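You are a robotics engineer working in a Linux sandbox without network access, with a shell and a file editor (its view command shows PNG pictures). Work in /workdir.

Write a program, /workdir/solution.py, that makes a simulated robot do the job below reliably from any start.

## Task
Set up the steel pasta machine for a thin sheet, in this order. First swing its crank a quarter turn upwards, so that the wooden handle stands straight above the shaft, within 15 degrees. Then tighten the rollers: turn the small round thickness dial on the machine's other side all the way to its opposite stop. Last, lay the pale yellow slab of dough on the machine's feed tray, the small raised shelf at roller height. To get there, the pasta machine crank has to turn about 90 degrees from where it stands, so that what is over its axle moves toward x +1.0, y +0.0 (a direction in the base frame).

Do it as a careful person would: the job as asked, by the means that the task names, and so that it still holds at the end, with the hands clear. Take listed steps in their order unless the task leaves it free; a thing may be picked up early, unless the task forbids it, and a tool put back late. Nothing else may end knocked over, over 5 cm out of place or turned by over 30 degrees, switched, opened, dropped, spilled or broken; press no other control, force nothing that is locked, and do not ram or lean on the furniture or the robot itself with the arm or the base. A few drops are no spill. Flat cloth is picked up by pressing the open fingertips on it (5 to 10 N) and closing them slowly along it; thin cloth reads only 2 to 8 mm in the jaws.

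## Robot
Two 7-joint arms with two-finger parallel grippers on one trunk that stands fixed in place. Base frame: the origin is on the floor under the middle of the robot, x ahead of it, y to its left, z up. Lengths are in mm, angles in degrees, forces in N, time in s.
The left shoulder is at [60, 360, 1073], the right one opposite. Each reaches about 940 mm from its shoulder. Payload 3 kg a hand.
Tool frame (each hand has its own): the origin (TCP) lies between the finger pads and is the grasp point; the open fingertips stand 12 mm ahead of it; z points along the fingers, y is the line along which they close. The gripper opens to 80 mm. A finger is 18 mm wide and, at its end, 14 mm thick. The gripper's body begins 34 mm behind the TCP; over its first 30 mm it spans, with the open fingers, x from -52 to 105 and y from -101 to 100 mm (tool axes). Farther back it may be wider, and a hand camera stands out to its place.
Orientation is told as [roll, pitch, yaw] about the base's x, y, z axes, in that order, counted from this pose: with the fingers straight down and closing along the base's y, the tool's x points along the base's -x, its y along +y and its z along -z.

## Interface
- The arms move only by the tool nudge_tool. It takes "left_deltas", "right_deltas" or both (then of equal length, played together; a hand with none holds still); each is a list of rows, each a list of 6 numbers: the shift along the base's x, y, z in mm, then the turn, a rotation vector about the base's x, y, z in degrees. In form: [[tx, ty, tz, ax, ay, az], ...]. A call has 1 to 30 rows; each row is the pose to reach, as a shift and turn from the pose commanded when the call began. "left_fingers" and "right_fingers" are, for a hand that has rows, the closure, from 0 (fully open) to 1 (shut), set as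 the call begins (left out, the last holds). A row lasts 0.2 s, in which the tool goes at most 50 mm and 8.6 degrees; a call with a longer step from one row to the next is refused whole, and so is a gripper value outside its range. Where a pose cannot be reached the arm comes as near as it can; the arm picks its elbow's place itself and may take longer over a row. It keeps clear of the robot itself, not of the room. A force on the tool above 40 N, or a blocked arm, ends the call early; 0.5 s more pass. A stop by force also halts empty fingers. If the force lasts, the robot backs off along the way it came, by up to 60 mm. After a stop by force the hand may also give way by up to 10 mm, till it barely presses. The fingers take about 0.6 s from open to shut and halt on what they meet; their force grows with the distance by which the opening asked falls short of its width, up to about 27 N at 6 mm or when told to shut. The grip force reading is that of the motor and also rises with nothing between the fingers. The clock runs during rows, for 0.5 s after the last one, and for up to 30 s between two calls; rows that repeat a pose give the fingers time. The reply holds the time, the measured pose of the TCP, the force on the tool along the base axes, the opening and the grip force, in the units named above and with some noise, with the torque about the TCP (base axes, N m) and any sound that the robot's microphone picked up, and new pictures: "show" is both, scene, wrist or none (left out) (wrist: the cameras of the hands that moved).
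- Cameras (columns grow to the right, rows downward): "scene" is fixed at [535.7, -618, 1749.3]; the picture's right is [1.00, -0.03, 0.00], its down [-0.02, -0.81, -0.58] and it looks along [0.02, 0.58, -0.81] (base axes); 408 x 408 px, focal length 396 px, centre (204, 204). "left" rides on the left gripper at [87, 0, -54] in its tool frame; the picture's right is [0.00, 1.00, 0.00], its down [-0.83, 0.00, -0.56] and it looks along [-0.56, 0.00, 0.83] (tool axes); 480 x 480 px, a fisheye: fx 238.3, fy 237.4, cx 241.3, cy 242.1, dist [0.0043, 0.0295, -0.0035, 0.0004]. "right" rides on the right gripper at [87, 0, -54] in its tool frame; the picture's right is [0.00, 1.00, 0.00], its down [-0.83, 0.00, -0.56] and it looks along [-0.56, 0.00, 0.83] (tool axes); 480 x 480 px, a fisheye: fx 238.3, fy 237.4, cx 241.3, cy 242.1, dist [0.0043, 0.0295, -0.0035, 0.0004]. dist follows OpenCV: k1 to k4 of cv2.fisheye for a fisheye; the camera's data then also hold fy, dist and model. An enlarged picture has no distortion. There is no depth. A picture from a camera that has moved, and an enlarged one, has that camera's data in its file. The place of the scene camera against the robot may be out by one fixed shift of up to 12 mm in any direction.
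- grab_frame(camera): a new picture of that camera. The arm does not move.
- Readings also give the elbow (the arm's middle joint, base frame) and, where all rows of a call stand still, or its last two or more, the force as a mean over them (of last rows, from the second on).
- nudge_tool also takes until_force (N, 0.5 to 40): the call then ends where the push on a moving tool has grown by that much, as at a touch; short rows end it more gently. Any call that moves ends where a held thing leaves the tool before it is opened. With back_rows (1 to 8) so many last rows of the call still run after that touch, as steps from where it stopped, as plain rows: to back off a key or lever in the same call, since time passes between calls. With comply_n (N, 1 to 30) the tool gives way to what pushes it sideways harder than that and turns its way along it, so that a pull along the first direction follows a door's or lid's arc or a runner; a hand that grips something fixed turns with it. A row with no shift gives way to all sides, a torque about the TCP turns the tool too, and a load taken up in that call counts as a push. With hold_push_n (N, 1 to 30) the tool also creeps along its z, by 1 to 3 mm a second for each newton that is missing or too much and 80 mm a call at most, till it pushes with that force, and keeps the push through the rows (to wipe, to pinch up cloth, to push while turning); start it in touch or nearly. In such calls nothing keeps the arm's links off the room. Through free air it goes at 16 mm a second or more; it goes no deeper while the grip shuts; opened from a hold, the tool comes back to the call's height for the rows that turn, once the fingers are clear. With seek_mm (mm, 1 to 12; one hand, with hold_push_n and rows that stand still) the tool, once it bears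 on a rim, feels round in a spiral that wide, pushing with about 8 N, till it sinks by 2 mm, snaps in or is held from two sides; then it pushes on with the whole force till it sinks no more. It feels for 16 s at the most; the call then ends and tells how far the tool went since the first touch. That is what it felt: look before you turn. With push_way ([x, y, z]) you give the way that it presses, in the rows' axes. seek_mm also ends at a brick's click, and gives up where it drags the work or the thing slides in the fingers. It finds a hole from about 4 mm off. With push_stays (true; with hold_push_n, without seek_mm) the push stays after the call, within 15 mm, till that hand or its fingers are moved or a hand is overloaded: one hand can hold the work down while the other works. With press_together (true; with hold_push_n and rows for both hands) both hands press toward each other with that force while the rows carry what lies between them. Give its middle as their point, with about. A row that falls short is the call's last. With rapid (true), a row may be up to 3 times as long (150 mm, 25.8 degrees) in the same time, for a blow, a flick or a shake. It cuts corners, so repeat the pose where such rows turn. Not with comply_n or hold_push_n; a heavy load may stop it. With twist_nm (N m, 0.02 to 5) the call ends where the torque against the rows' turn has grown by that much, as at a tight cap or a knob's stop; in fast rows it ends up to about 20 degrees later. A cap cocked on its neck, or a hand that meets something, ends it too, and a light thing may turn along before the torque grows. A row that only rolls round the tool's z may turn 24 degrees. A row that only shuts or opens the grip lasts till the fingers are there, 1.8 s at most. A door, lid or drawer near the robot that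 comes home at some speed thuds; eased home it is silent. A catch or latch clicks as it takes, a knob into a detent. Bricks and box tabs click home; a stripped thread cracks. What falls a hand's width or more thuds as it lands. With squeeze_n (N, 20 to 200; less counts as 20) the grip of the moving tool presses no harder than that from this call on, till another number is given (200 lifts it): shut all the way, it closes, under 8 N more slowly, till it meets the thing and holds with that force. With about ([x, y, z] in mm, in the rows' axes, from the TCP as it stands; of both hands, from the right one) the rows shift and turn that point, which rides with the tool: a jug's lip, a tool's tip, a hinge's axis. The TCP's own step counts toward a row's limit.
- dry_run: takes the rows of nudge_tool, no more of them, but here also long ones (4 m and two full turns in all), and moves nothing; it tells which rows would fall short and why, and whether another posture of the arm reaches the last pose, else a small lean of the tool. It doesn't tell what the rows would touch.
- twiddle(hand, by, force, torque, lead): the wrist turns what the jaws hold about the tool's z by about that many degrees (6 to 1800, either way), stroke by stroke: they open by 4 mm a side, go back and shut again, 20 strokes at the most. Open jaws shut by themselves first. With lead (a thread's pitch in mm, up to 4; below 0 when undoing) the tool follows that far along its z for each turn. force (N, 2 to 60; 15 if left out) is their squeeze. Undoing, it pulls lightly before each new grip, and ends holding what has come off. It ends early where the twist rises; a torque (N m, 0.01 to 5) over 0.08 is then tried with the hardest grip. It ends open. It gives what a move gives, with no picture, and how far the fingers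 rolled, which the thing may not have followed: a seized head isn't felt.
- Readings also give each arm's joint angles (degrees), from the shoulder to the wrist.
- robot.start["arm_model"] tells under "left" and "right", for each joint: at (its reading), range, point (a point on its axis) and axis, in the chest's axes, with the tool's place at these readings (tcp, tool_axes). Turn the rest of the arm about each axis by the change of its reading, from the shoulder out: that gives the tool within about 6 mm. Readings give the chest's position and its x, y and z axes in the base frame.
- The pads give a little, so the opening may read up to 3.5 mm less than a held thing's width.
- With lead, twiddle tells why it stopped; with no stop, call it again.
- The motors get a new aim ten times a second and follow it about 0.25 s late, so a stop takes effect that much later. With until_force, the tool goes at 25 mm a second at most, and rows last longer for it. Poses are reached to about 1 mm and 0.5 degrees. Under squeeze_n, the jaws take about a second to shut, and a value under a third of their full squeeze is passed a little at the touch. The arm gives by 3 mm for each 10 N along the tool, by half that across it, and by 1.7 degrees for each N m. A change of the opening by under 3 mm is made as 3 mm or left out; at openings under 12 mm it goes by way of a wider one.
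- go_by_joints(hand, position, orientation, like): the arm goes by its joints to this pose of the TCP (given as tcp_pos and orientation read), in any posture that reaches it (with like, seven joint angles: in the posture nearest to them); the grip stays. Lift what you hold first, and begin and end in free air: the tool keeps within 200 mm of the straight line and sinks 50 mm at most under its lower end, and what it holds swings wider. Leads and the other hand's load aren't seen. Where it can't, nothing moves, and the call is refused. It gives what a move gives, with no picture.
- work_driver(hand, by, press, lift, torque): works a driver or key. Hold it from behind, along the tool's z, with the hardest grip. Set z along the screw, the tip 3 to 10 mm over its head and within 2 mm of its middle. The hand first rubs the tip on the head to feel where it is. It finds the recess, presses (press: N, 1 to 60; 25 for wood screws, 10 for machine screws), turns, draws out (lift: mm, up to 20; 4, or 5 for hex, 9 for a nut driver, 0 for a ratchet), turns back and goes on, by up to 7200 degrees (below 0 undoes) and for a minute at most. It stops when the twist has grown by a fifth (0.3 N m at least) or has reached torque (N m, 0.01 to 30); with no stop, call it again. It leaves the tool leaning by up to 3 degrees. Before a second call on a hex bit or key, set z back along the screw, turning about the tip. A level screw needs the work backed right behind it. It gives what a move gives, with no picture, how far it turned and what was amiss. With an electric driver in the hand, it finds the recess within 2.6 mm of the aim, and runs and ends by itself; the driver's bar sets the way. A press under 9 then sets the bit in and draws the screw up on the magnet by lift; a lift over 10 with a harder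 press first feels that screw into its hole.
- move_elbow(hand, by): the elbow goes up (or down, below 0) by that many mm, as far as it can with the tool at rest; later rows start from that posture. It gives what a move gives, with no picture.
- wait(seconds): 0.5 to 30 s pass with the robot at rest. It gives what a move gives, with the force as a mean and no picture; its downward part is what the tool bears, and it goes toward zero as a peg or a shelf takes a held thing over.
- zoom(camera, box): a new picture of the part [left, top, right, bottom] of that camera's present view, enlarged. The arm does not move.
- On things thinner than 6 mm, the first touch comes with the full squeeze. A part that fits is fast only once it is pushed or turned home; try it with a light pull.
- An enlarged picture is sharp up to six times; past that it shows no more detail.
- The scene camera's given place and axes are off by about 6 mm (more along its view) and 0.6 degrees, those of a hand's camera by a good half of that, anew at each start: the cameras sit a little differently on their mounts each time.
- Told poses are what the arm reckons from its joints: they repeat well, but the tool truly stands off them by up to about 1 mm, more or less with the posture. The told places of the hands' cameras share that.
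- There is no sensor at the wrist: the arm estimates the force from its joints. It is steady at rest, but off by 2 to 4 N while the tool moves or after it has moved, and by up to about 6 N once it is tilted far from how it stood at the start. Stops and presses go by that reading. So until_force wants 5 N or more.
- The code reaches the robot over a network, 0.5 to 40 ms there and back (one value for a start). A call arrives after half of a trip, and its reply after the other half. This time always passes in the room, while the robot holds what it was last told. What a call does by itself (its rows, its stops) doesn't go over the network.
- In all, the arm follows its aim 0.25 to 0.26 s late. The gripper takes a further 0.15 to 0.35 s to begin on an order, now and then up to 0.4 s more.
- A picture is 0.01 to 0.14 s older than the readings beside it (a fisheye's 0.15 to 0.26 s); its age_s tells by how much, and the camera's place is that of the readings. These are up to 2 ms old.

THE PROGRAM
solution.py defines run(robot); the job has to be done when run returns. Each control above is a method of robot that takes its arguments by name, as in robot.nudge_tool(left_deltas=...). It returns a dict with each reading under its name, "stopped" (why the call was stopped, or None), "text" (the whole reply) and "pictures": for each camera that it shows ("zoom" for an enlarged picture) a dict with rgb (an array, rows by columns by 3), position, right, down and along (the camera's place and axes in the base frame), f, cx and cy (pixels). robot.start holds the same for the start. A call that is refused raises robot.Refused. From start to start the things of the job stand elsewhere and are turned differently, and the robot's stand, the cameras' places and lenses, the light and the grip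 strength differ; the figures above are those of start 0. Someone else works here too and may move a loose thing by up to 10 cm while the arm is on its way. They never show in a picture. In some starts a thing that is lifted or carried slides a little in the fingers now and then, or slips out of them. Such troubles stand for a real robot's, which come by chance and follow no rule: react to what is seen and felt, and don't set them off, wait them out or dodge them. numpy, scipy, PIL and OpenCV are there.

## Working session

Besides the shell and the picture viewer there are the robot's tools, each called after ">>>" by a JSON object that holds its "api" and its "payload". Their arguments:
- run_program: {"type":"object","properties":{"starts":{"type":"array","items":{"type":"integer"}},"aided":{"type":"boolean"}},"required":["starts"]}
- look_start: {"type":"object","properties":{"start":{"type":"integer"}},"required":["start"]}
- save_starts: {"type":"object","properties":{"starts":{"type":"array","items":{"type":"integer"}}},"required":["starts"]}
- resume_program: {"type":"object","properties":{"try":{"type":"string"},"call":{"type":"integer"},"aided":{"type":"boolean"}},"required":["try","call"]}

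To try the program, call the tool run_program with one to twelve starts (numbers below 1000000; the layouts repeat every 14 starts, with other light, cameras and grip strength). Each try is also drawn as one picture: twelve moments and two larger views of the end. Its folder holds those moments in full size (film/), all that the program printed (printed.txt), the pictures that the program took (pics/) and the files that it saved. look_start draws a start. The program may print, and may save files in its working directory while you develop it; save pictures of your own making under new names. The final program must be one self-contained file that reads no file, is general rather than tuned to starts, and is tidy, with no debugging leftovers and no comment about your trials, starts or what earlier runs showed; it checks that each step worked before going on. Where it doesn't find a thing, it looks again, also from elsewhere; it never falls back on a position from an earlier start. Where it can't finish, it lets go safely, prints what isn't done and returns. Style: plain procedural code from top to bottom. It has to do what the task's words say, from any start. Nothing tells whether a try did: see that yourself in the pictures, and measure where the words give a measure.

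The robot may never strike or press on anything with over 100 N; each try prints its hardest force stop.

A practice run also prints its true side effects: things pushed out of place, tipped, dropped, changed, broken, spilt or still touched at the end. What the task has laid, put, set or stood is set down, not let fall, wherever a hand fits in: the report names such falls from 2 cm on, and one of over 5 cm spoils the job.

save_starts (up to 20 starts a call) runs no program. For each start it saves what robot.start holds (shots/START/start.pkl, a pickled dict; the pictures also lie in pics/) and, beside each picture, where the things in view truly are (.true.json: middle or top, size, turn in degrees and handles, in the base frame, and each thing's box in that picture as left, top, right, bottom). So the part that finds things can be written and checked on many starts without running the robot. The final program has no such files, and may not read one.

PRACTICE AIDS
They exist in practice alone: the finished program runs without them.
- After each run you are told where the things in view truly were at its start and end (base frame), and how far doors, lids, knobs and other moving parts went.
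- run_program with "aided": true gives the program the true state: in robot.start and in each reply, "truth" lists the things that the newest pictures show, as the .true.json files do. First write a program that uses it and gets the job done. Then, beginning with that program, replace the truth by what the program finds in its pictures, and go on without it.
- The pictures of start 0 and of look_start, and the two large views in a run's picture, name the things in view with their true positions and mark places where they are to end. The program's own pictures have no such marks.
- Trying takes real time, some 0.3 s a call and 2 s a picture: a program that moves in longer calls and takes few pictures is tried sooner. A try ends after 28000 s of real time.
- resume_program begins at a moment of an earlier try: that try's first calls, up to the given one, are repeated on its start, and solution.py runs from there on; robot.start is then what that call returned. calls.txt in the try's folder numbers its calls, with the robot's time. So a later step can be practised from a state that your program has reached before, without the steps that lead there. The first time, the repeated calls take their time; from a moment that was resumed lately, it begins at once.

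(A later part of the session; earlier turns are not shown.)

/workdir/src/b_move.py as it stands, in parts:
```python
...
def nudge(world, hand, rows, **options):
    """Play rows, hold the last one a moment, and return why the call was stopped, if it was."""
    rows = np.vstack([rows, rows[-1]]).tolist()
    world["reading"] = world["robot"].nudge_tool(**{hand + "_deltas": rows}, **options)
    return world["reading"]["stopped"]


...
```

>>> {"api": "run_program", "payload": {"starts": [6,8,10,11,12,13], "aided": true}}

```text
start 6: the program ran to its end; ended at 285 s after 142 calls; force stops 0; side effects: none; picture: runs/015_start6/film.png
truly, at the start (base frame, mm): pasta machine crank middle [762.0, -14.0, 980.0], turned to 90.0 degrees (shut 0.0, open 360.0); pasta machine thickness dial middle [807.0, 44.0, 980.0], turned to 180.0 degrees (shut 0.0, open 180.0); slab of pasta dough middle [730.0, -350.0, 899.0], turned 180.0 degrees; pasta machine feed tray top [842.0, 30.0, 1012.0], turned -90.0 degrees; pasta machine middle [738.0, 30.0, 952.0], turned -90.0 degrees; radicchio leaf middle [730.0, 370.0, 892.0], turned -90.0 degrees
truly, at the end (base frame, mm): pasta machine crank middle [782.0, -13.0, 1000.0], turned to 175.8 degrees (shut 0.0, open 360.0); pasta machine thickness dial middle [811.0, 45.0, 980.0], turned to -0.0 degrees (shut 0.0, open 180.0); slab of pasta dough middle [848.0, 30.0, 1020.0], turned -147.0 degrees; pasta machine feed tray top [844.0, 30.0, 1012.0], turned -91.0 degrees; balcony door middle [191.0, 627.0, 1107.0], slid to 0.0 (shut 0.0, open 425.0)
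truly, parts that move: pasta machine crank turns from 0 (shut) to 360 (open) degrees: 90 at the start, 90 to 175.9 on the way, 175.8 at the end; pasta machine thickness dial turns from 0 (shut) to 180 (open) degrees: 180 at the start, 0 to 180 on the way, -0 at the end; balcony door slides from 0 (shut) to 425 (open) mm: 0 at the start, 0 to 0 on the way, 0 at the end; baking chest corks drawer slides from 0 (shut) to 115 (open) mm: 0 at the start, 0 to 0 on the way, 0 at the end; salad spinner crank turns from 0 (shut) to 360 (open) degrees: 0 at the start, 0 to 0 on the way, 0 at the end; salad spinner lid turns from 0 (shut) to 100 (open) degrees: -0 at the start, -0 to -0 on the way, -0 at the end; salad spinner basket turns from 0 (shut) to 360 (open) degrees: 0 at the start, 0 to 0 on the way, 0 at the end; baking chest crown caps drawer slides from 0 (shut) to 115 (open) mm: -0 at the start, -0 to -0 on the way, -0 at the end

start 8: the program ran to its end; ended at 240 s after 125 calls; force stops 0; side effects: none; picture: runs/015_start8/film.png
truly, at the start (base frame, mm): pasta machine crank middle [662.0, 256.0, 980.0], turned to 90.0 degrees (shut 0.0, open 360.0); pasta machine thickness dial middle [708.0, 314.0, 980.0], turned to 180.0 degrees (shut 0.0, open 180.0); slab of pasta dough middle [630.0, -80.0, 899.0], turned 180.0 degrees; pasta machine feed tray top [742.0, 300.0, 1012.0], turned -90.0 degrees; baking chest corks drawer middle [617.0, 697.0, 1318.0], slid to 0.0 (shut 0.0, open 115.0); plastic board middle [630.0, -80.0, 885.0], turned 180.0 degrees; radicchio leaf middle [630.0, 570.0, 892.0], turned -90.0 degrees; pasta machine middle [638.0, 300.0, 952.0], turned -90.0 degrees; jug of rice middle [862.0, 103.0,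 930.0], turned 90.0 degrees
truly, at the end (base frame, mm): pasta machine crank middle [682.0, 256.0, 1000.0], turned to 179.1 degrees (shut 0.0, open 360.0); pasta machine thickness dial middle [709.0, 314.0, 980.0], turned to -0.0 degrees (shut 0.0, open 180.0); slab of pasta dough middle [743.0, 303.0, 1020.0], turned 83.0 degrees; pasta machine feed tray top [742.0, 300.0, 1012.0], turned -89.0 degrees; pasta machine middle [638.0, 299.0, 952.0], turned -89.0 degrees
truly, parts that move: pasta machine crank turns from 0 (shut) to 360 (open) degrees: 90 at the start, 90 to 179.1 on the way, 179.1 at the end; pasta machine thickness dial turns from 0 (shut) to 180 (open) degrees: 180 at the start, -0 to 180 on the way, -0 at the end; baking chest corks drawer slides from 0 (shut) to 115 (open) mm: 0 at the start, 0 to 0 on the way, 0 at the end; baking chest crown caps drawer slides from 0 (shut) to 115 (open) mm: 0 at the start, 0 to 0 on the way, 0 at the end; salad spinner crank turns from 0 (shut) to 360 (open) degrees: 0 at the start, 0 to 0 on the way, 0 at the end; salad spinner lid turns from 0 (shut) to 100 (open) degrees: -0 at the start, -0 to -0 on the way, -0 at the end; salad spinner basket turns from 0 (shut) to 360 (open) degrees: 0 at the start, 0 to 0 on the way, 0 at the end; bench tool unit top drawer slides from 0 (shut) to 560 (open) mm: 0 at the start, 0 to 0 on the way, 0 at the end

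start 10: the program ran to its end; ended at 242 s after 128 calls; force stops 0; side effects: none; picture: runs/015_start10/film.png
truly, at the start (base frame, mm): pasta machine crank middle [662.0, 223.0, 980.0], turned to 90.0 degrees (shut 0.0, open 360.0); pasta machine thickness dial middle [708.0, 281.0, 980.0], turned to 180.0 degrees (shut 0.0, open 180.0); slab of pasta dough middle [630.0, -113.0, 899.0], turned 180.0 degrees; pasta machine feed tray top [742.0, 267.0, 1012.0], turned -90.0 degrees; plastic board middle [630.0, -113.0, 885.0], turned 180.0 degrees; pasta machine middle [638.0, 267.0, 952.0], turned -90.0 degrees; radicchio leaf middle [630.0, 570.0, 892.0], turned -90.0 degrees
truly, at the end (base frame, mm): pasta machine crank middle [682.0, 223.0, 1000.0], turned to 178.0 degrees (shut 0.0, open 360.0); pasta machine thickness dial middle [710.0, 282.0, 980.0], turned to -0.0 degrees (shut 0.0, open 180.0); slab of pasta dough middle [746.0, 269.0, 1020.0], turned 83.0 degrees; pasta machine feed tray top [743.0, 267.0, 1012.0], turned -90.0 degrees; pasta machine middle [638.0, 267.0, 952.0], turned -90.0 degrees
truly, parts that move: pasta machine crank turns from 0 (shut) to 360 (open) degrees: 90 at the start, 88.9 to 178.1 on the way, 178 at the end; pasta machine thickness dial turns from 0 (shut) to 180 (open) degrees: 180 at the start, -0 to 180 on the way, -0 at the end; salad spinner crank turns from 0 (shut) to 360 (open) degrees: 0 at the start, 0 to 0 on the way, 0 at the end; salad spinner lid turns from 0 (shut) to 100 (open) degrees: -0 at the start, -0 to -0 on the way, -0 at the end; salad spinner basket turns from 0 (shut) to 360 (open) degrees: 0 at the start, 0 to 0 on the way, 0 at the end; bench tool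 unit top drawer slides from 0 (shut) to 560 (open) mm: 0 at the start, 0 to 0 on the way, 0 at the end

start 11: the program ran to its end; ended at 290 s after 157 calls; force stops 0; side effects: none; picture: runs/015_start11/film.png
truly, at the start (base frame, mm): pasta machine crank middle [662.0, 27.0, 980.0], turned to 90.0 degrees (shut 0.0, open 360.0); pasta machine thickness dial middle [707.0, 86.0, 980.0], turned to 180.0 degrees (shut 0.0, open 180.0); slab of pasta dough middle [630.0, -309.0, 899.0], turned 180.0 degrees; pasta machine feed tray top [742.0, 71.0, 1012.0], turned -90.0 degrees; pasta machine middle [638.0, 71.0, 952.0], turned -90.0 degrees; plastic board middle [630.0, -309.0, 885.0], turned -180.0 degrees; radicchio leaf middle [705.0, 477.0, 892.0], turned 30.0 degrees; radicchio leaf middle [630.0, 520.0, 892.0], turned -90.0 degrees; jug of rice middle [862.0, -126.0, 930.0], turned 90.0 degrees; salad plate middle [680.0, 520.0, 889.0], turned 180.0 degrees; weighing bowl middle [862.0, -319.0, 911.0], turned 180.0 degrees
truly, at the end (base frame, mm): pasta machine crank middle [680.0, 28.0, 1000.0], turned to 176.3 degrees (shut 0.0, open 360.0); pasta machine thickness dial middle [709.0, 86.0, 980.0], turned to -0.0 degrees (shut 0.0, open 180.0); slab of pasta dough middle [743.0, 70.0, 1020.0], turned -128.0 degrees; pasta machine feed tray top [742.0, 71.0, 1012.0], turned -90.0 degrees; plastic board middle [630.0, -309.0, 885.0], turned 180.0 degrees
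truly, parts that move: pasta machine crank turns from 0 (shut) to 360 (open) degrees: 90 at the start, 89.5 to 176.3 on the way, 176.3 at the end; pasta machine thickness dial turns from 0 (shut) to 180 (open) degrees: 180 at the start, -0 to 180 on the way, -0 at the end; bench tool unit top drawer slides from 0 (shut) to 560 (open) mm: 0 at the start, 0 to 0 on the way, 0 at the end; salad spinner crank turns from 0 (shut) to 360 (open) degrees: 0 at the start, 0 to 0 on the way, 0 at the end; bench tool unit middle drawer slides from 0 (shut) to 560 (open) mm: 0 at the start, 0 to 0 on the way, 0 at the end
Could not lay the dough on the tray this time: the dough is not in the fingers

start 12: the program ran to its end; ended at 245 s after 126 calls; force stops 0; side effects: none; picture: runs/015_start12/film.png
truly, at the start (base frame, mm): pasta machine crank middle [662.0, 115.0, 980.0], turned to 90.0 degrees (shut 0.0, open 360.0); pasta machine thickness dial middle [708.0, 173.0, 980.0], turned to 180.0 degrees (shut 0.0, open 180.0); slab of pasta dough middle [630.0, -221.0, 899.0], turned 180.0 degrees; pasta machine feed tray top [742.0, 159.0, 1012.0], turned -90.0 degrees; plastic board middle [630.0, -221.0, 885.0], turned 180.0 degrees; pasta machine middle [638.0, 159.0, 952.0], turned -90.0 degrees; jug of rice middle [862.0, -38.0, 930.0], turned 90.0 degrees
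truly, at the end (base frame, mm): pasta machine crank middle [683.0, 116.0, 1000.0], turned to 179.1 degrees (shut 0.0, open 360.0); pasta machine thickness dial middle [712.0, 174.0, 980.0], turned to -0.0 degrees (shut 0.0, open 180.0); slab of pasta dough middle [751.0, 156.0, 1020.0], turned -106.0 degrees; pasta machine feed tray top [744.0, 159.0, 1012.0], turned -91.0 degrees
truly, parts that move: pasta machine crank turns from 0 (shut) to 360 (open) degrees: 90 at the start, 90 to 179.1 on the way, 179.1 at the end; pasta machine thickness dial turns from 0 (shut) to 180 (open) degrees: 180 at the start, -0 to 180 on the way, -0 at the end; bench tool unit top drawer slides from 0 (shut) to 560 (open) mm: 0 at the start, 0 to 0 on the way, 0 at the end; salad spinner crank turns from 0 (shut) to 360 (open) degrees: 0 at the start, 0 to 0 on the way, 0 at the end; salad spinner lid turns from 0 (shut) to 100 (open) degrees: -0 at the start, -0 to -0 on the way, -0 at the end; salad spinner basket turns from 0 (shut) to 360 (open) degrees: 0 at the start, 0 to 0 on the way, 0 at the end; baking chest crown caps drawer slides from 0 (shut) to 115 (open) mm: 0 at the start, 0 to 0 on the way, 0 at the end

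start 13: the program ran to its end; ended at 243 s after 125 calls; force stops 0; side effects: none; picture: runs/015_start13/film.png
truly, at the start (base frame, mm): pasta machine crank middle [662.0, 121.0, 980.0], turned to 90.0 degrees (shut 0.0, open 360.0); pasta machine thickness dial middle [707.0, 180.0, 980.0], turned to 180.0 degrees (shut 0.0, open 180.0); slab of pasta dough middle [630.0, -215.0, 899.0], turned 180.0 degrees; pasta machine feed tray top [742.0, 165.0, 1012.0], turned -90.0 degrees; plastic board middle [630.0, -215.0, 885.0], turned -180.0 degrees; pasta machine middle [638.0, 165.0, 952.0], turned -90.0 degrees; jug of rice middle [862.0, -32.0, 930.0], turned 90.0 degrees; weighing bowl middle [862.0, -225.0, 911.0], turned 180.0 degrees; radicchio leaf middle [630.0, 520.0, 892.0], turned -90.0 degrees; radicchio leaf middle [705.0, 477.0, 892.0], turned 30.0 degrees; salad plate middle [680.0, 520.0, 889.0], turned 180.0 degrees
truly, at the end (base frame, mm): pasta machine crank middle [682.0, 121.0, 1000.0], turned to 177.0 degrees (shut 0.0, open 360.0); pasta machine thickness dial middle [709.0, 180.0, 980.0], turned to -0.0 degrees (shut 0.0, open 180.0); slab of pasta dough middle [746.0, 160.0, 1020.0], turned -113.0 degrees; pasta machine feed tray top [742.0, 165.0, 1012.0], turned -90.0 degrees
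truly, parts that move: pasta machine crank turns from 0 (shut) to 360 (open) degrees: 90 at the start, 90 to 177 on the way, 177 at the end; pasta machine thickness dial turns from 0 (shut) to 180 (open) degrees: 180 at the start, -0 to 180 on the way, -0 at the end; bench tool unit top drawer slides from 0 (shut) to 560 (open) mm: 0 at the start, 0 to 0 on the way, 0 at the end; baking chest corks drawer slides from 0 (shut) to 115 (open) mm: 0 at the start, 0 to 0 on the way, 0 at the end; salad spinner crank turns from 0 (shut) to 360 (open) degrees: 0 at the start, 0 to 0 on the way, 0 at the end; salad spinner lid turns from 0 (shut) to 100 (open) degrees: -0 at the start, -0 to -0 on the way, -0 at the end; salad spinner basket turns from 0 (shut) to 360 (open) degrees: 0 at the start, 0 to 0 on the way, 0 at the end; baking chest crown caps drawer slides from 0 (shut) to 115 (open) mm: -0 at the start, -0 to -0 on the way, -0 at the end
```

```bash
cd /workdir; for s in 6 8 10 11 12 13; do echo "== $s"; awk '/dough found/{f=1} f' runs/015_start$s/log.txt | grep -v " fit " | sed 's/"stopped in.*//; s/stopped in row//' | cut -c1-140; done; grep -h " fit " runs/015*/log.txt | awk -F'[]#]' '{print $2}' | sort -n | head -5; sed -n '118,135p' runs/015_start11/calls.txt | tr '\n' ';'
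```

```text
== 6
210.8 dough found [ 727. -352.  884.   -1.] [ 731.8 -350.7  884.6  183.7] [0.68 0.62] # ([730.0, -350.0, 899.0], 180.0, 0)
210.8 plan right 35 175 -9 209 -112 55 80 # 
226.3 dough [ 727.7 -350.7  884.9  185.9] [0.52 0.59] # ([730.0, -350.0, 899.0], 180.0, 0)
228.2 dough [ 729.1 -350.7  888.3  187.1] [0.52 0.65] # ([730.0, -350.0, 899.0], 180.0, 0)
229.9 dough [ 677.4 -331.8  883.4  191.2] [0.64 0.7 ] # ([679.0, -331.0, 899.0], 178.0, 0)
231.5 dough [ 677.9 -332.8  891.   184.3] [0.59 0.72] # ([679.0, -331.0, 899.0], 178.0, 0)
237.5 touch  15 (r -1.5 # ('', ([-0.9, -0.9, 2.4], [-0.08, 0.15, -0.01], 79.9, 0.2, 
238.4 dough [ 678.5 -332.5  891.7  185. ] [0.75 0.81] # ([679.0, -331.0, 899.0], 178.0, 0)
241.8 dough gripped 55.1 # (([679.0, -331.0, 899.0], 178.0, 0), ([1.2, -1.4, -1.8], [0.08, 0.08, 0.08], 55.1, 1.8, None))
250.4 dough [ 686.1   30.6 1038.9  179.4] [0.44 0.85] # ([687.0, 31.0, 1049.0], 179.0, 0)
258.3 dough gripped laid # (([687.0, 31.0, 1049.0], 179.0, 0), ([-0.6, 1.5, 2.1], [-0.09, -0.1, -0.1], 55.1, 1.8, None))
262.0 dough [ 847.3   29.8 1014.2  214.6] [0.77 0.88] # ([848.0, 30.0, 1020.0], -147.0, 0)
278.2 crank 88.0 0.76 # 85.80000000000001
== 8
179.1 dough found [622. -84. 885.   0.] [626.  -81.6 886.5 180.9] [0.7  0.64] # ([630.0, -80.0, 899.0], 180.0, 0)
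179.1 plan left 0 1 0 -90 -112 2 2 # 
185.8 dough [633.1 -81.1 886.9 180.5] [0.72 0.67] # ([630.0, -80.0, 899.0], 180.0, 0)
187.7 dough [632.4 -80.4 889.2 180.7] [0.72 0.72] # ([630.0, -80.0, 899.0], 180.0, 0)
189.5 dough [632.8 -80.2 889.1 181.1] [0.75 0.77] # ([630.0, -80.0, 899.0], 180.0, 0)
195.8 touch  14 (l 0.8 # ('', ([-0.3, -0.9, 1.3], [0.02, -0.01, 0.03], 79.5, 0.1, 
196.7 dough [631.5 -80.7 889.7 181.1] [0.78 0.81] # ([630.0, -80.0, 899.0], 180.0, 0)
200.8 dough gripped 56.0 # (([630.0, -80.0, 899.0], 180.0, 0), ([0.9, -1.5, -1.7], [0.01, 0.02, 0.01], 56.0, 1.7, None))
209.3 dough [ 583.9  296.5 1038.1  185.9] [0.7  0.89] # ([580.0, 297.0, 1049.0], 180.0, 0)
219.1 dough gripped laid # (([580.0, 297.0, 1049.0], 180.0, 0), ([0.8, -0.1, 4.8], [-0.13, -0.13, 0.07], 56.1, 2.0, None))
222.8 dough [ 741.7  301.8 1011.5   85.7] [0.73 0.83] # ([743.0, 303.0, 1020.0], 83.0, 0)
234.4 crank 94.0 0.7 # 89.1
== 10
180.2 dough found [ 633. -112.  885.    0.] [ 631.3 -113.8  885.2  185.9] [0.68 0.63] # ([630.0, -113.0, 899.0], 180.0, 0)
180.2 plan left -10 6 0 -90 -112 4 5 # 
187.5 dough [ 633.5 -114.3  886.8  184.2] [0.71 0.65] # ([630.0, -113.0, 899.0], 180.0, 0)
189.4 dough [ 632.5 -115.   887.6  180.3] [0.73 0.71] # ([630.0, -113.0, 899.0], 180.0, 0)
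191.1 dough [ 634.7 -114.6  887.   180.9] [0.76 0.76] # ([630.0, -113.0, 899.0], 180.0, 0)
197.0 touch  13 (l 3.4 # ('', ([0.5, 0.2, 2.7], [-0.05, 0.15, 0.0], 80.1, 0.1, 
198.0 dough [ 634.6 -114.6  887.8  181.7] [0.77 0.81] # ([630.0, -113.0, 899.0], 180.0, 0)
201.4 dough gripped 54.9 # (([630.0, -113.0, 899.0], 180.0, 0), ([1.2, -1.4, 1.6], [0.17, 0.01, -0.03], 54.9, 2.1, None))
209.9 dough [ 588.3  261.8 1036.6  182. ] [0.56 0.87] # ([581.0, 264.0, 1049.0], 179.0, 0)
219.6 dough gripped laid # (([581.0, 264.0, 1049.0], 179.0, 0), ([-0.5, -1.4, 1.5], [0.14, 0.0, 0.08], 54.9, 1.3, None))
223.2 dough [ 744.3  268.  1012.2   82.7] [0.55 0.72] # ([746.0, 269.0, 1020.0], 83.0, 0)
235.2 crank 89.0 0.75 # 88.0
== 11
182.4 dough found [ 616. -312.  885.   -0.] [ 630.3 -310.   884.8  181.6] [0.7  0.61] # ([630.0, -309.0, 899.0], 180.0, 0)
182.4 plan right -18 2 0 60 -112 13 13 # 
187.9 dough [ 632.6 -309.6  886.2  182.9] [0.59 0.64] # ([630.0, -309.0, 899.0], 180.0, 0)
189.8 dough [ 632.4 -310.5  887.5  181.1] [0.61 0.69] # ([630.0, -309.0, 899.0], 180.0, 0)
191.5 dough [ 634.4 -309.7  888.   183. ] [0.64 0.73] # ([630.0, -309.0, 899.0], 180.0, 0)
197.2 touch  12 (r 2.3 # ('', ([1.0, -1.3, 3.3], [0.24, 0.28, 0.13], 79.9, 0.1, 
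198.1 dough [ 640.8 -309.8  888.     3.1] [0.76 0.83] # ([630.0, -309.0, 899.0], 180.0, 0)
201.5 dough gripped 53.3 # (([630.0, -309.0, 899.0], 180.0, 0), ([1.1, -1.0, 1.7], [0.02, 0.34, 0.12], 53.3, 3.0, None))
210.0 dough None [0.76 0.83] # ([630.0, -310.0, 899.0], 180.0, 0)
210.0 dough None [0.76 0.83] # ([630.0, -310.0, 899.0], 180.0, 0)
228.2 dough found [ 616. -312.  885.   -0.] [ 630.9 -309.8  885.   185.4] [0.71 0.6 ] # ([630.0, -310.0, 899.0], 180.0, 0)
228.2 plan right -18 5 0 60 -112 13 13 # 
234.5 dough [ 632.7 -309.9  884.9  179.4] [0.59 0.63] # ([630.0, -310.0, 899.0], 180.0, 0)
236.4 dough [ 632.9 -310.8  887.   180.9] [0.61 0.68] # ([630.0, -310.0, 899.0], 180.0, 0)
238.1 dough [ 633.5 -310.8  887.1  180.9] [0.65 0.74] # ([630.0, -310.0, 899.0], 180.0, 0)
243.6 touch  11 (r 3.4 # ('', ([-1.4, 0.3, 2.5], [-0.13, 0.01, -0.02], 79.9, 0.0, 
244.5 dough [ 642.  -309.   888.     6.1] [0.73 0.83] # ([630.0, -310.0, 899.0], 179.0, 0)
248.5 dough gripped 55.8 # (([630.0, -310.0, 899.0], 179.0, 0), ([-0.8, 0.3, 1.5], [0.0, 0.09, 0.02], 55.8, 1.7, None))
257.0 dough [ 590.7   70.5 1036.7  180.6] [0.69 0.87] # ([581.0, 70.0, 1048.0], 179.0, 0)
266.3 dough gripped laid # (([581.0, 70.0, 1048.0], 179.0, 0), ([0.1, 0.0, 3.5], [-0.16, 0.05, -0.04], 55.8, 1.8, None))
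270.0 dough [ 743.5   70.7 1011.   235.9] [0.71 0.85] # ([743.0, 70.0, 1020.0], -128.0, 0)
283.4 crank 88.0 0.75 # 86.30000000000001
== 12
180.4 dough found [ 626. -222.  886.    0.] [ 635.1 -222.6  886.2  182.4] [0.73 0.63] # ([630.0, -221.0, 899.0], 180.0, 0)
180.4 plan left 28 -178 0 -105 -135 22 26 # 
189.9 dough [ 629.6 -224.5  886.3  187.9] [0.75 0.64] # ([630.0, -221.0, 899.0], 180.0, 0)
191.8 dough [ 629.8 -223.9  887.2  186.2] [0.71 0.69] # ([630.0, -221.0, 899.0], 180.0, 0)
193.5 dough [ 629.6 -224.2  888.9  187.5] [0.71 0.73] # ([630.0, -221.0, 899.0], 180.0, 0)
199.7 touch  15 (l 0.9 # ('', ([1.2, -0.8, 1.2], [0.06, 0.27, -0.07], 79.7, 0.0, 
200.6 dough [ 629.4 -224.4  890.5  188.1] [0.71 0.76] # ([630.0, -221.0, 899.0], 180.0, 0)
204.2 dough gripped 55.6 # (([630.0, -221.0, 899.0], 180.0, 0), ([1.9, -0.5, 1.4], [0.09, 0.25, 0.05], 55.6, 1.4, None))
212.7 dough [ 565.6  150.7 1040.3  183.6] [0.41 0.82] # ([567.0, 154.0, 1051.0], -180.0, 0)
221.9 dough gripped laid # (([567.0, 154.0, 1051.0], -180.0, 0), ([2.0, -0.4, 0.4], [0.14, 0.33, 0.11], 55.6, 1.6, None))
225.6 dough [ 753.8  153.6 1013.6  261. ] [0.73 0.82] # ([751.0, 156.0, 1020.0], -106.0, 0)
238.5 crank 87.0 0.69 # 89.1
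== 13
178.9 dough found [ 628. -221.  884.    1.] [ 631.7 -217.   883.9  180.7] [0.68 0.61] # ([630.0, -215.0, 899.0], 180.0, 0)
178.9 plan left 28 -179 0 -104 -135 22 22 # 
188.4 dough [ 628.7 -214.5  883.6  188.1] [0.68 0.65] # ([630.0, -215.0, 899.0], 180.0, 0)
190.3 dough [ 627.4 -214.8  884.1  185. ] [0.68 0.69] # ([630.0, -215.0, 899.0], 180.0, 0)
192.0 dough [ 601.3 -202.5  888.5  183.4] [0.73 0.77] # ([602.0, -203.0, 899.0], -179.0, 0)
193.3 dough [ 601.4 -202.6  889.9  189.1] [0.67 0.77] # ([602.0, -203.0, 899.0], -179.0, 0)
199.5 touch  15 (l -0.2 # ('', ([-1.3, 0.4, 1.2], [-0.13, -0.02, -0.05], 80.0, 0.1, 
200.4 dough [ 601.7 -203.   890.4  188.3] [0.75 0.79] # ([602.0, -203.0, 899.0], -179.0, 0)
203.6 dough gripped 54.2 # (([602.0, -203.0, 899.0], -179.0, 0), ([-0.4, -0.3, 1.0], [0.0, 0.0, -0.06], 54.2, 1.8, None))
212.0 dough [ 561.6  157.3 1034.4  183. ] [0.46 0.85] # ([564.0, 158.0, 1049.0], -179.0, 0)
221.3 dough gripped laid # (([564.0, 158.0, 1049.0], -179.0, 0), ([1.7, -0.2, 1.2], [-0.1, 0.15, 0.07], 54.3, 1.6, None))
224.9 dough [ 746.4  161.3 1010.6  256.1] [0.65 0.79] # ([746.0, 160.0, 1020.0], -113.0, 0)
236.8 crank 89.0 0.8 # 87.0
 0.2 0.25 
 0.21 0.31 
 0.24 0.24 
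 0.25 0.3 
 0.27 0.3 
118 222.4 s nudge_tool;119 225.3 s nudge_tool;120 225.3 s grab_frame;121 228.2 s nudge_tool;122 231.0 s nudge_tool;123 232.7 s nudge_tool;124 234.5 s nudge_tool;125 234.5 s grab_frame;126 236.4 s nudge_tool;127 236.4 s grab_frame;128 238.1 s nudge_tool;129 238.1 s grab_frame;130 240.8 s nudge_tool;131 243.6 s nudge_tool;132 244.5 s nudge_tool;133 244.5 s grab_frame;134 247.2 s nudge_tool;135 248.5 s nudge_tool;
```

```bash
cd /workdir; sed -n '99,112p' runs/015_start11/calls.txt | tr '\n' ';'; cp solution.py /tmp/full.py; cat src/a_head.py src/b_move.py > solution.py; cat >> solution.py <<'E'

def run(robot):
    world={"robot":robot,"reading":robot.start}; h='right'
    def show(tag):
        r=world['reading']; d=[t for t in robot.grab_frame(camera=h)['truth'] if 'dough' in t['name']]
        print(tag,r['t'],r[h+'_tcp_pos'],r[h+'_gripper_width'],r[h+'_grip_force'],r[h+'_ft_force'],r['stopped'],[(t['centre'],t['yaw'],t['tilt']) for t in d], r['text'][-120:] if 'sound' in r['text'] else '')
    show('start')
    for z in (0,3,3,6,20):
        nudge(world,h,[[0,0,z,0,0,0]]); show(z)
E
```

```text
99 198.1 s nudge_tool;100 198.1 s grab_frame;101 199.7 s nudge_tool;102 201.5 s nudge_tool;103 202.6 s nudge_tool;104 205.4 s nudge_tool;105 208.1 s nudge_tool;106 210.0 s nudge_tool;107 210.1 s grab_frame;108 210.1 s grab_frame;109 212.2 s nudge_tool;110 213.6 s nudge_tool;111 215.3 s nudge_tool;112 217.4 s nudge_tool;
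```

```bash
cd /workdir && cat solution.py && ls src runs 2>/dev/null && cat build.py && wc -l src/*
```

```text
"""Set up the pasta machine: crank upright, thickness dial to its other stop, dough on the feed tray.

Places on the machine are given in its own frame, in mm: the origin lies on the counter under the
gap between the rollers, u points toward the feed tray, v toward the dial and z up.
"""
import itertools

import cv2
import numpy as np
from scipy import ndimage
from scipy.spatial.transform import Rotation

HANDS = ("left", "right")
CAMERAS = ("scene", *HANDS)
DOWN = np.diag([-1.0, 1.0, -1.0])      # tool axes at orientation [0, 0, 0]
PARK = {"left": np.array([370.0, 300.0, 1240.0]), "right": np.array([370.0, -320.0, 1240.0])}
COUNTER_HEIGHTS = (760, 800, 840, 880, 920, 960, 1000)

CRANK_SHAFT = np.array([-13.0, -148.0, 100.0])    # level with the middle of the handle
CRANK_RADIUS = 70.0
HANDLE_WIDTH = 22.0
DIAL_FACE = np.array([13.0, 115.5, 100.0])
DIAL_GRIP = np.array([13.0, 117.0, 100.0])
DIAL_WIDTH = 34.0
TRAY = np.array([48.5, 0.0, 132.0])
TRAY_ANGLES = {angle: 32 * np.cos(np.radians(angle)) ** 2 for angle in range(-90, 91, 15)}    # best across the tray
HANDY_PLACE = np.array([-105.0, -230.0, 0.0])     # where the dough is regripped if one grip cannot do it
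REGRIP_OPENING = 52.0
DOUGH_OPENING = 55.5                   # holds the dough without denting it


class Failed(Exception):
    """A step cannot be finished."""


# ---------------------------------------------------------------- geometry

def rot(axis, degrees):
    return Rotation.from_euler(axis, degrees, degrees=True).as_matrix()


def wrap(degrees):
    return (degrees + 180.0) % 360.0 - 180.0


def to_base(machine, points):
    """Points of the machine's frame in the base frame; machine is [x, y, z, yaw]."""
    return np.asarray(points, float) @ rot("z", machine[3]).T + machine[:3]


def to_machine(machine, points):
    return (np.asarray(points, float) - machine[:3]) @ rot("z", machine[3])


def handle_place(angle):
    """Middle of the wooden handle; the crank's angle is 0 toward the robot and 90 upright."""
    return CRANK_SHAFT + rot("y", angle) @ [-CRANK_RADIUS, 0.0, 0.0]


def line(a, b, count):
    return np.linspace(np.array(a, float), np.array(b, float), count)



# ---------------------------------------------------------------- moving

def tool_pose(world, hand):
    reading = world["reading"]
    turn = Rotation.from_euler("xyz", reading[hand + "_orientation"], degrees=True).as_matrix()
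    return np.array(reading[hand + "_tcp_pos"]), turn @ DOWN


def difference(start, end):
    """Shift and rotation vector (degrees) from one pose to another."""
    return end[0] - start[0], Rotation.from_matrix(end[1] @ start[1].T).as_rotvec(degrees=True)


def nudge(world, hand, rows, **options):
    """Play rows, hold the last one a moment, and return why the call was stopped, if it was."""
    rows = np.vstack([rows, rows[-1]]).tolist()
    world["reading"] = world["robot"].nudge_tool(**{hand + "_deltas": rows}, **options)
    return world["reading"]["stopped"]


def move(world, hand, *targets, step=35, **options):
    """Go to each pose in a straight line, by at most step mm a row."""
    for target in targets:
        for _ in range(4):
            shift, turn = difference(tool_pose(world, hand), target)
            if np.linalg.norm(shift) < 0.7 and np.linalg.norm(turn) < 0.4:
                break
            count = int(max(np.linalg.norm(shift) / step, np.linalg.norm(turn) / 6)) + 1
            stopped = nudge(world, hand, np.outer(np.arange(1, count + 1)[:28] / count, np.r_[shift, turn]), **options)
            if stopped:
                raise Failed(stopped)
            shift, turn = difference(tool_pose(world, hand), target)
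            if np.linalg.norm(shift) < 3 and np.linalg.norm(turn) < 2:
                break
        else:
            raise Failed(f"the {hand} hand does not get to its pose")


def set_opening(world, hand, opening, **options):
    """Open or close the fingers of a hand at rest; returns the width that they reach."""
    nudge(world, hand, np.zeros((5, 6)), **{hand + "_fingers": 1 - opening / 80}, **options)
    return world["reading"][hand + "_gripper_width"]


def park(world, hand, shift=0):
    place, axes = tool_pose(world, hand)
    move(world, hand, (np.r_[place[:2], max(place[2], PARK[hand][2] - 90)], axes), (PARK[hand] + shift, DOWN))


def withdraw(world):
    """Let go, draw the working hand back along its fingers, and take it out the way it came."""
    hand, way_out = world.pop("way out", (None, []))
    if hand:
        set_opening(world, hand, max(REGRIP_OPENING, world["reading"][hand + "_gripper_width"]))
        move(world, hand, *way_out)
        set_opening(world, hand, 80)

def run(robot):
    world={"robot":robot,"reading":robot.start}; h='right'
    def show(tag):
        r=world['reading']; d=[t for t in robot.grab_frame(camera=h)['truth'] if 'dough' in t['name']]
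        print(tag,r['t'],r[h+'_tcp_pos'],r[h+'_gripper_width'],r[h+'_grip_force'],r[h+'_ft_force'],r['stopped'],[(t['centre'],t['yaw'],t['tilt']) for t in d], r['text'][-120:] if 'sound' in r['text'] else '')
    show('start')
    for z in (0,3,3,6,20):
        nudge(world,h,[[0,0,z,0,0,0]]); show(z)
runs:
002_start0
003_start1
004_start0
005_start0
005_start11
005_start12
005_start13
005_start3
005_start4
006_start0
006_start5
006_start7
007_start1
007_start2
007_start3
007_start5
007_start6
007_start9
008_start3
009_start3
010_start3
011_start3
012_start3
013_start3
013_start6
014_start6
015_start10
015_start11
015_start12
015_start13
015_start6
015_start8

src:
a2_model.py
a3_model.py
a_head.py
b_move.py
c_plan.py
d1_see.py
d2_fit.py
d3_parts.py
d4_dough.py
d5_measure.py
d_stub.py
e_steps.py
z_log.py
import sys,re
parts=['a_head','a2_model','a3_model','b_move','c_plan','d1_see','d2_fit','d3_parts','d4_dough','d5_measure','e_steps']
s=''.join(open(f'/workdir/src/{p}.py').read() for p in parts)
if 'final' in sys.argv:
    s=''.join(l for l in s.splitlines(True) if not re.match(r'\s*(LOG\(|SAVE\(|global DBG)',l))
else: s+=open('/workdir/src/z_log.py').read()
compile(s,'s','exec'); open('/workdir/solution.py','w').write(s); print(len(s.splitlines()),'lines')
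    3 src/a2_model.py
   33 src/a3_model.py
   62 src/a_head.py
   58 src/b_move.py
  208 src/c_plan.py
  104 src/d1_see.py
   66 src/d2_fit.py
   43 src/d3_parts.py
   63 src/d4_dough.py
   85 src/d5_measure.py
   38 src/d_stub.py
  203 src/e_steps.py
   30 src/z_log.py
  996 total
```

```bash
cd /workdir && cat src/a_head.py src/a2_model.py src/a3_model.py src/b_move.py
```

```text
"""Set up the pasta machine: crank upright, thickness dial to its other stop, dough on the feed tray.

Places on the machine are given in its own frame, in mm: the origin lies on the counter under the
gap between the rollers, u points toward the feed tray, v toward the dial and z up.
"""
import itertools

import cv2
import numpy as np
from scipy import ndimage
from scipy.spatial.transform import Rotation

HANDS = ("left", "right")
CAMERAS = ("scene", *HANDS)
DOWN = np.diag([-1.0, 1.0, -1.0])      # tool axes at orientation [0, 0, 0]
PARK = {"left": np.array([370.0, 300.0, 1240.0]), "right": np.array([370.0, -320.0, 1240.0])}
COUNTER_HEIGHTS = (760, 800, 840, 880, 920, 960, 1000)

CRANK_SHAFT = np.array([-13.0, -148.0, 100.0])    # level with the middle of the handle
CRANK_RADIUS = 70.0
HANDLE_WIDTH = 22.0
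DIAL_FACE = np.array([13.0, 115.5, 100.0])
DIAL_GRIP = np.array([13.0, 117.0, 100.0])
DIAL_WIDTH = 34.0
TRAY = np.array([48.5, 0.0, 132.0])
TRAY_ANGLES = {angle: 32 * np.cos(np.radians(angle)) ** 2 for angle in range(-90, 91, 15)}    # best across the tray
HANDY_PLACE = np.array([-105.0, -230.0, 0.0])     # where the dough is regripped if one grip cannot do it
REGRIP_OPENING = 52.0
DOUGH_OPENING = 55.5                   # holds the dough without denting it


class Failed(Exception):
    """A step cannot be finished."""


# ---------------------------------------------------------------- geometry

def rot(axis, degrees):
    return Rotation.from_euler(axis, degrees, degrees=True).as_matrix()


def wrap(degrees):
    return (degrees + 180.0) % 360.0 - 180.0


def to_base(machine, points):
    """Points of the machine's frame in the base frame; machine is [x, y, z, yaw]."""
    return np.asarray(points, float) @ rot("z", machine[3]).T + machine[:3]


def to_machine(machine, points):
    return (np.asarray(points, float) - machine[:3]) @ rot("z", machine[3])


def handle_place(angle):
    """Middle of the wooden handle; the crank's angle is 0 toward the robot and 90 upright."""
    return CRANK_SHAFT + rot("y", angle) @ [-CRANK_RADIUS, 0.0, 0.0]


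def line(a, b, count):
    return np.linspace(np.array(a, float), np.array(b, float), count)

LEVEL_EDGES = [((-205, -88, 8), (-205, 88, 8))] + [((u, -75, 134), (u, 75, 134)) for u in (-48, -27, 9, 90)] + [
    edge for s in (-1, 1) for edge in (((-192, 100 * s, 8), (-55, 100 * s, 8)), ((-42, 97 * s, 134), (42, 97 * s, 134)),
                                       ((-42, 75 * s, 134), (90, 75 * s, 134)))]


def pieces(start, end, rounding=0.0):
    """An edge cut into short pieces, each a row of start, end and the radius that it is rounded by."""
    points = line(start, end, int(np.linalg.norm(np.subtract(end, start)) / 32) + 2)
    return [[*a, *b, radius] for a, b in zip(points, points[1:]) for radius in {rounding, -rounding}]


def machine_edges():
    edges = pieces((-205, -86, 7.5), (-205, 86, 7.5))
    for u, half, z in ((-46.5, 72, 120.5), (-40.5, 28, 121.5), (-27.5, 28, 121.5), (8.5, 72, 132), (91, 72, 132)):
        edges += pieces((u, -half, z), (u, half, z))
    for s in (-1, 1):
        for front, back, v, z in ((-191, 38, 100, 7), (-40, 40, 75, 136), (-40, 40, 96.5, 135.5), (50, 88, 73, 145.5),
                                  (-40, -28, 30.5, 121.5)):
            edges += pieces((front, v * s, z), (back, v * s, z))
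        for u in (-1, 1):
            edges += pieces((48 * u, 80 * s, 136), (48 * u, 92 * s, 136))
            edges += pieces((39 * u, 86 * s, 14), (39 * u, 86 * s, 130), 10)
    rim = [DIAL_FACE + rot("y", angle) @ [DIAL_WIDTH / 2, 0, 0] for angle in range(0, 361, 30)]
    for a, b in zip(rim, rim[1:]):
        edges += pieces(a, b)
    return np.array(edges)


EDGES = machine_edges()
SOLIDS = np.array([[[-204, -99, 0], [51, 99, 6]], [[-46, -75, 116], [-22, 75, 120]], [[10, -75, 124], [89, 75, 131]],
                   [[-26, -75, 88], [26, 75, 112]], [[-44, 77, 0], [44, 96, 134]], [[-44, -96, 0], [44, -77, 134]],
                   [[-47, 82, 0], [47, 90, 134]], [[-47, -90, 0], [47, -82, 134]], [[1, 97, 88], [25, 114, 112]]])

DOUGH_RIM = np.array([radius * rot("z", 15 * k - 3)[:2, 0] for k, radius in enumerate(
    (42.7, 42.3, 42.5, 36, 31, 29, 28.6, 30.2, 33.3, 37, 38.8, 40.2, 42, 42.8, 38.8, 38.8, 35.5, 32, 29.5, 28.5, 29.5, 32, 36.5, 41.5))])
DOUGH_SHAPE = np.array([np.c_[size * DOUGH_RIM, [z] * len(DOUGH_RIM)] for z, size in ((2, 0.93), (8, 1), (13, 0.93), (16, 0.6))])


# ---------------------------------------------------------------- moving

def tool_pose(world, hand):
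    reading = world["reading"]
    turn = Rotation.from_euler("xyz", reading[hand + "_orientation"], degrees=True).as_matrix()
    return np.array(reading[hand + "_tcp_pos"]), turn @ DOWN


def difference(start, end):
    """Shift and rotation vector (degrees) from one pose to another."""
    return end[0] - start[0], Rotation.from_matrix(end[1] @ start[1].T).as_rotvec(degrees=True)


def nudge(world, hand, rows, **options):
    """Play rows, hold the last one a moment, and return why the call was stopped, if it was."""
    rows = np.vstack([rows, rows[-1]]).tolist()
    world["reading"] = world["robot"].nudge_tool(**{hand + "_deltas": rows}, **options)
    return world["reading"]["stopped"]


def move(world, hand, *targets, step=35, **options):
    """Go to each pose in a straight line, by at most step mm a row."""
    for target in targets:
        for _ in range(4):
            shift, turn = difference(tool_pose(world, hand), target)
            if np.linalg.norm(shift) < 0.7 and np.linalg.norm(turn) < 0.4:
                break
            count = int(max(np.linalg.norm(shift) / step, np.linalg.norm(turn) / 6)) + 1
            stopped = nudge(world, hand, np.outer(np.arange(1, count + 1)[:28] / count, np.r_[shift, turn]), **options)
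            if stopped:
                raise Failed(stopped)
            shift, turn = difference(tool_pose(world, hand), target)
            if np.linalg.norm(shift) < 3 and np.linalg.norm(turn) < 2:
                break
        else:
            raise Failed(f"the {hand} hand does not get to its pose")


def set_opening(world, hand, opening, **options):
    """Open or close the fingers of a hand at rest; returns the width that they reach."""
    nudge(world, hand, np.zeros((5, 6)), **{hand + "_fingers": 1 - opening / 80}, **options)
    return world["reading"][hand + "_gripper_width"]


def park(world, hand, shift=0):
    place, axes = tool_pose(world, hand)
    move(world, hand, (np.r_[place[:2], max(place[2], PARK[hand][2] - 90)], axes), (PARK[hand] + shift, DOWN))


def withdraw(world):
    """Let go, draw the working hand back along its fingers, and take it out the way it came."""
    hand, way_out = world.pop("way out", (None, []))
    if hand:
        set_opening(world, hand, max(REGRIP_OPENING, world["reading"][hand + "_gripper_width"]))
        move(world, hand, *way_out)
        set_opening(world, hand, 80)
```

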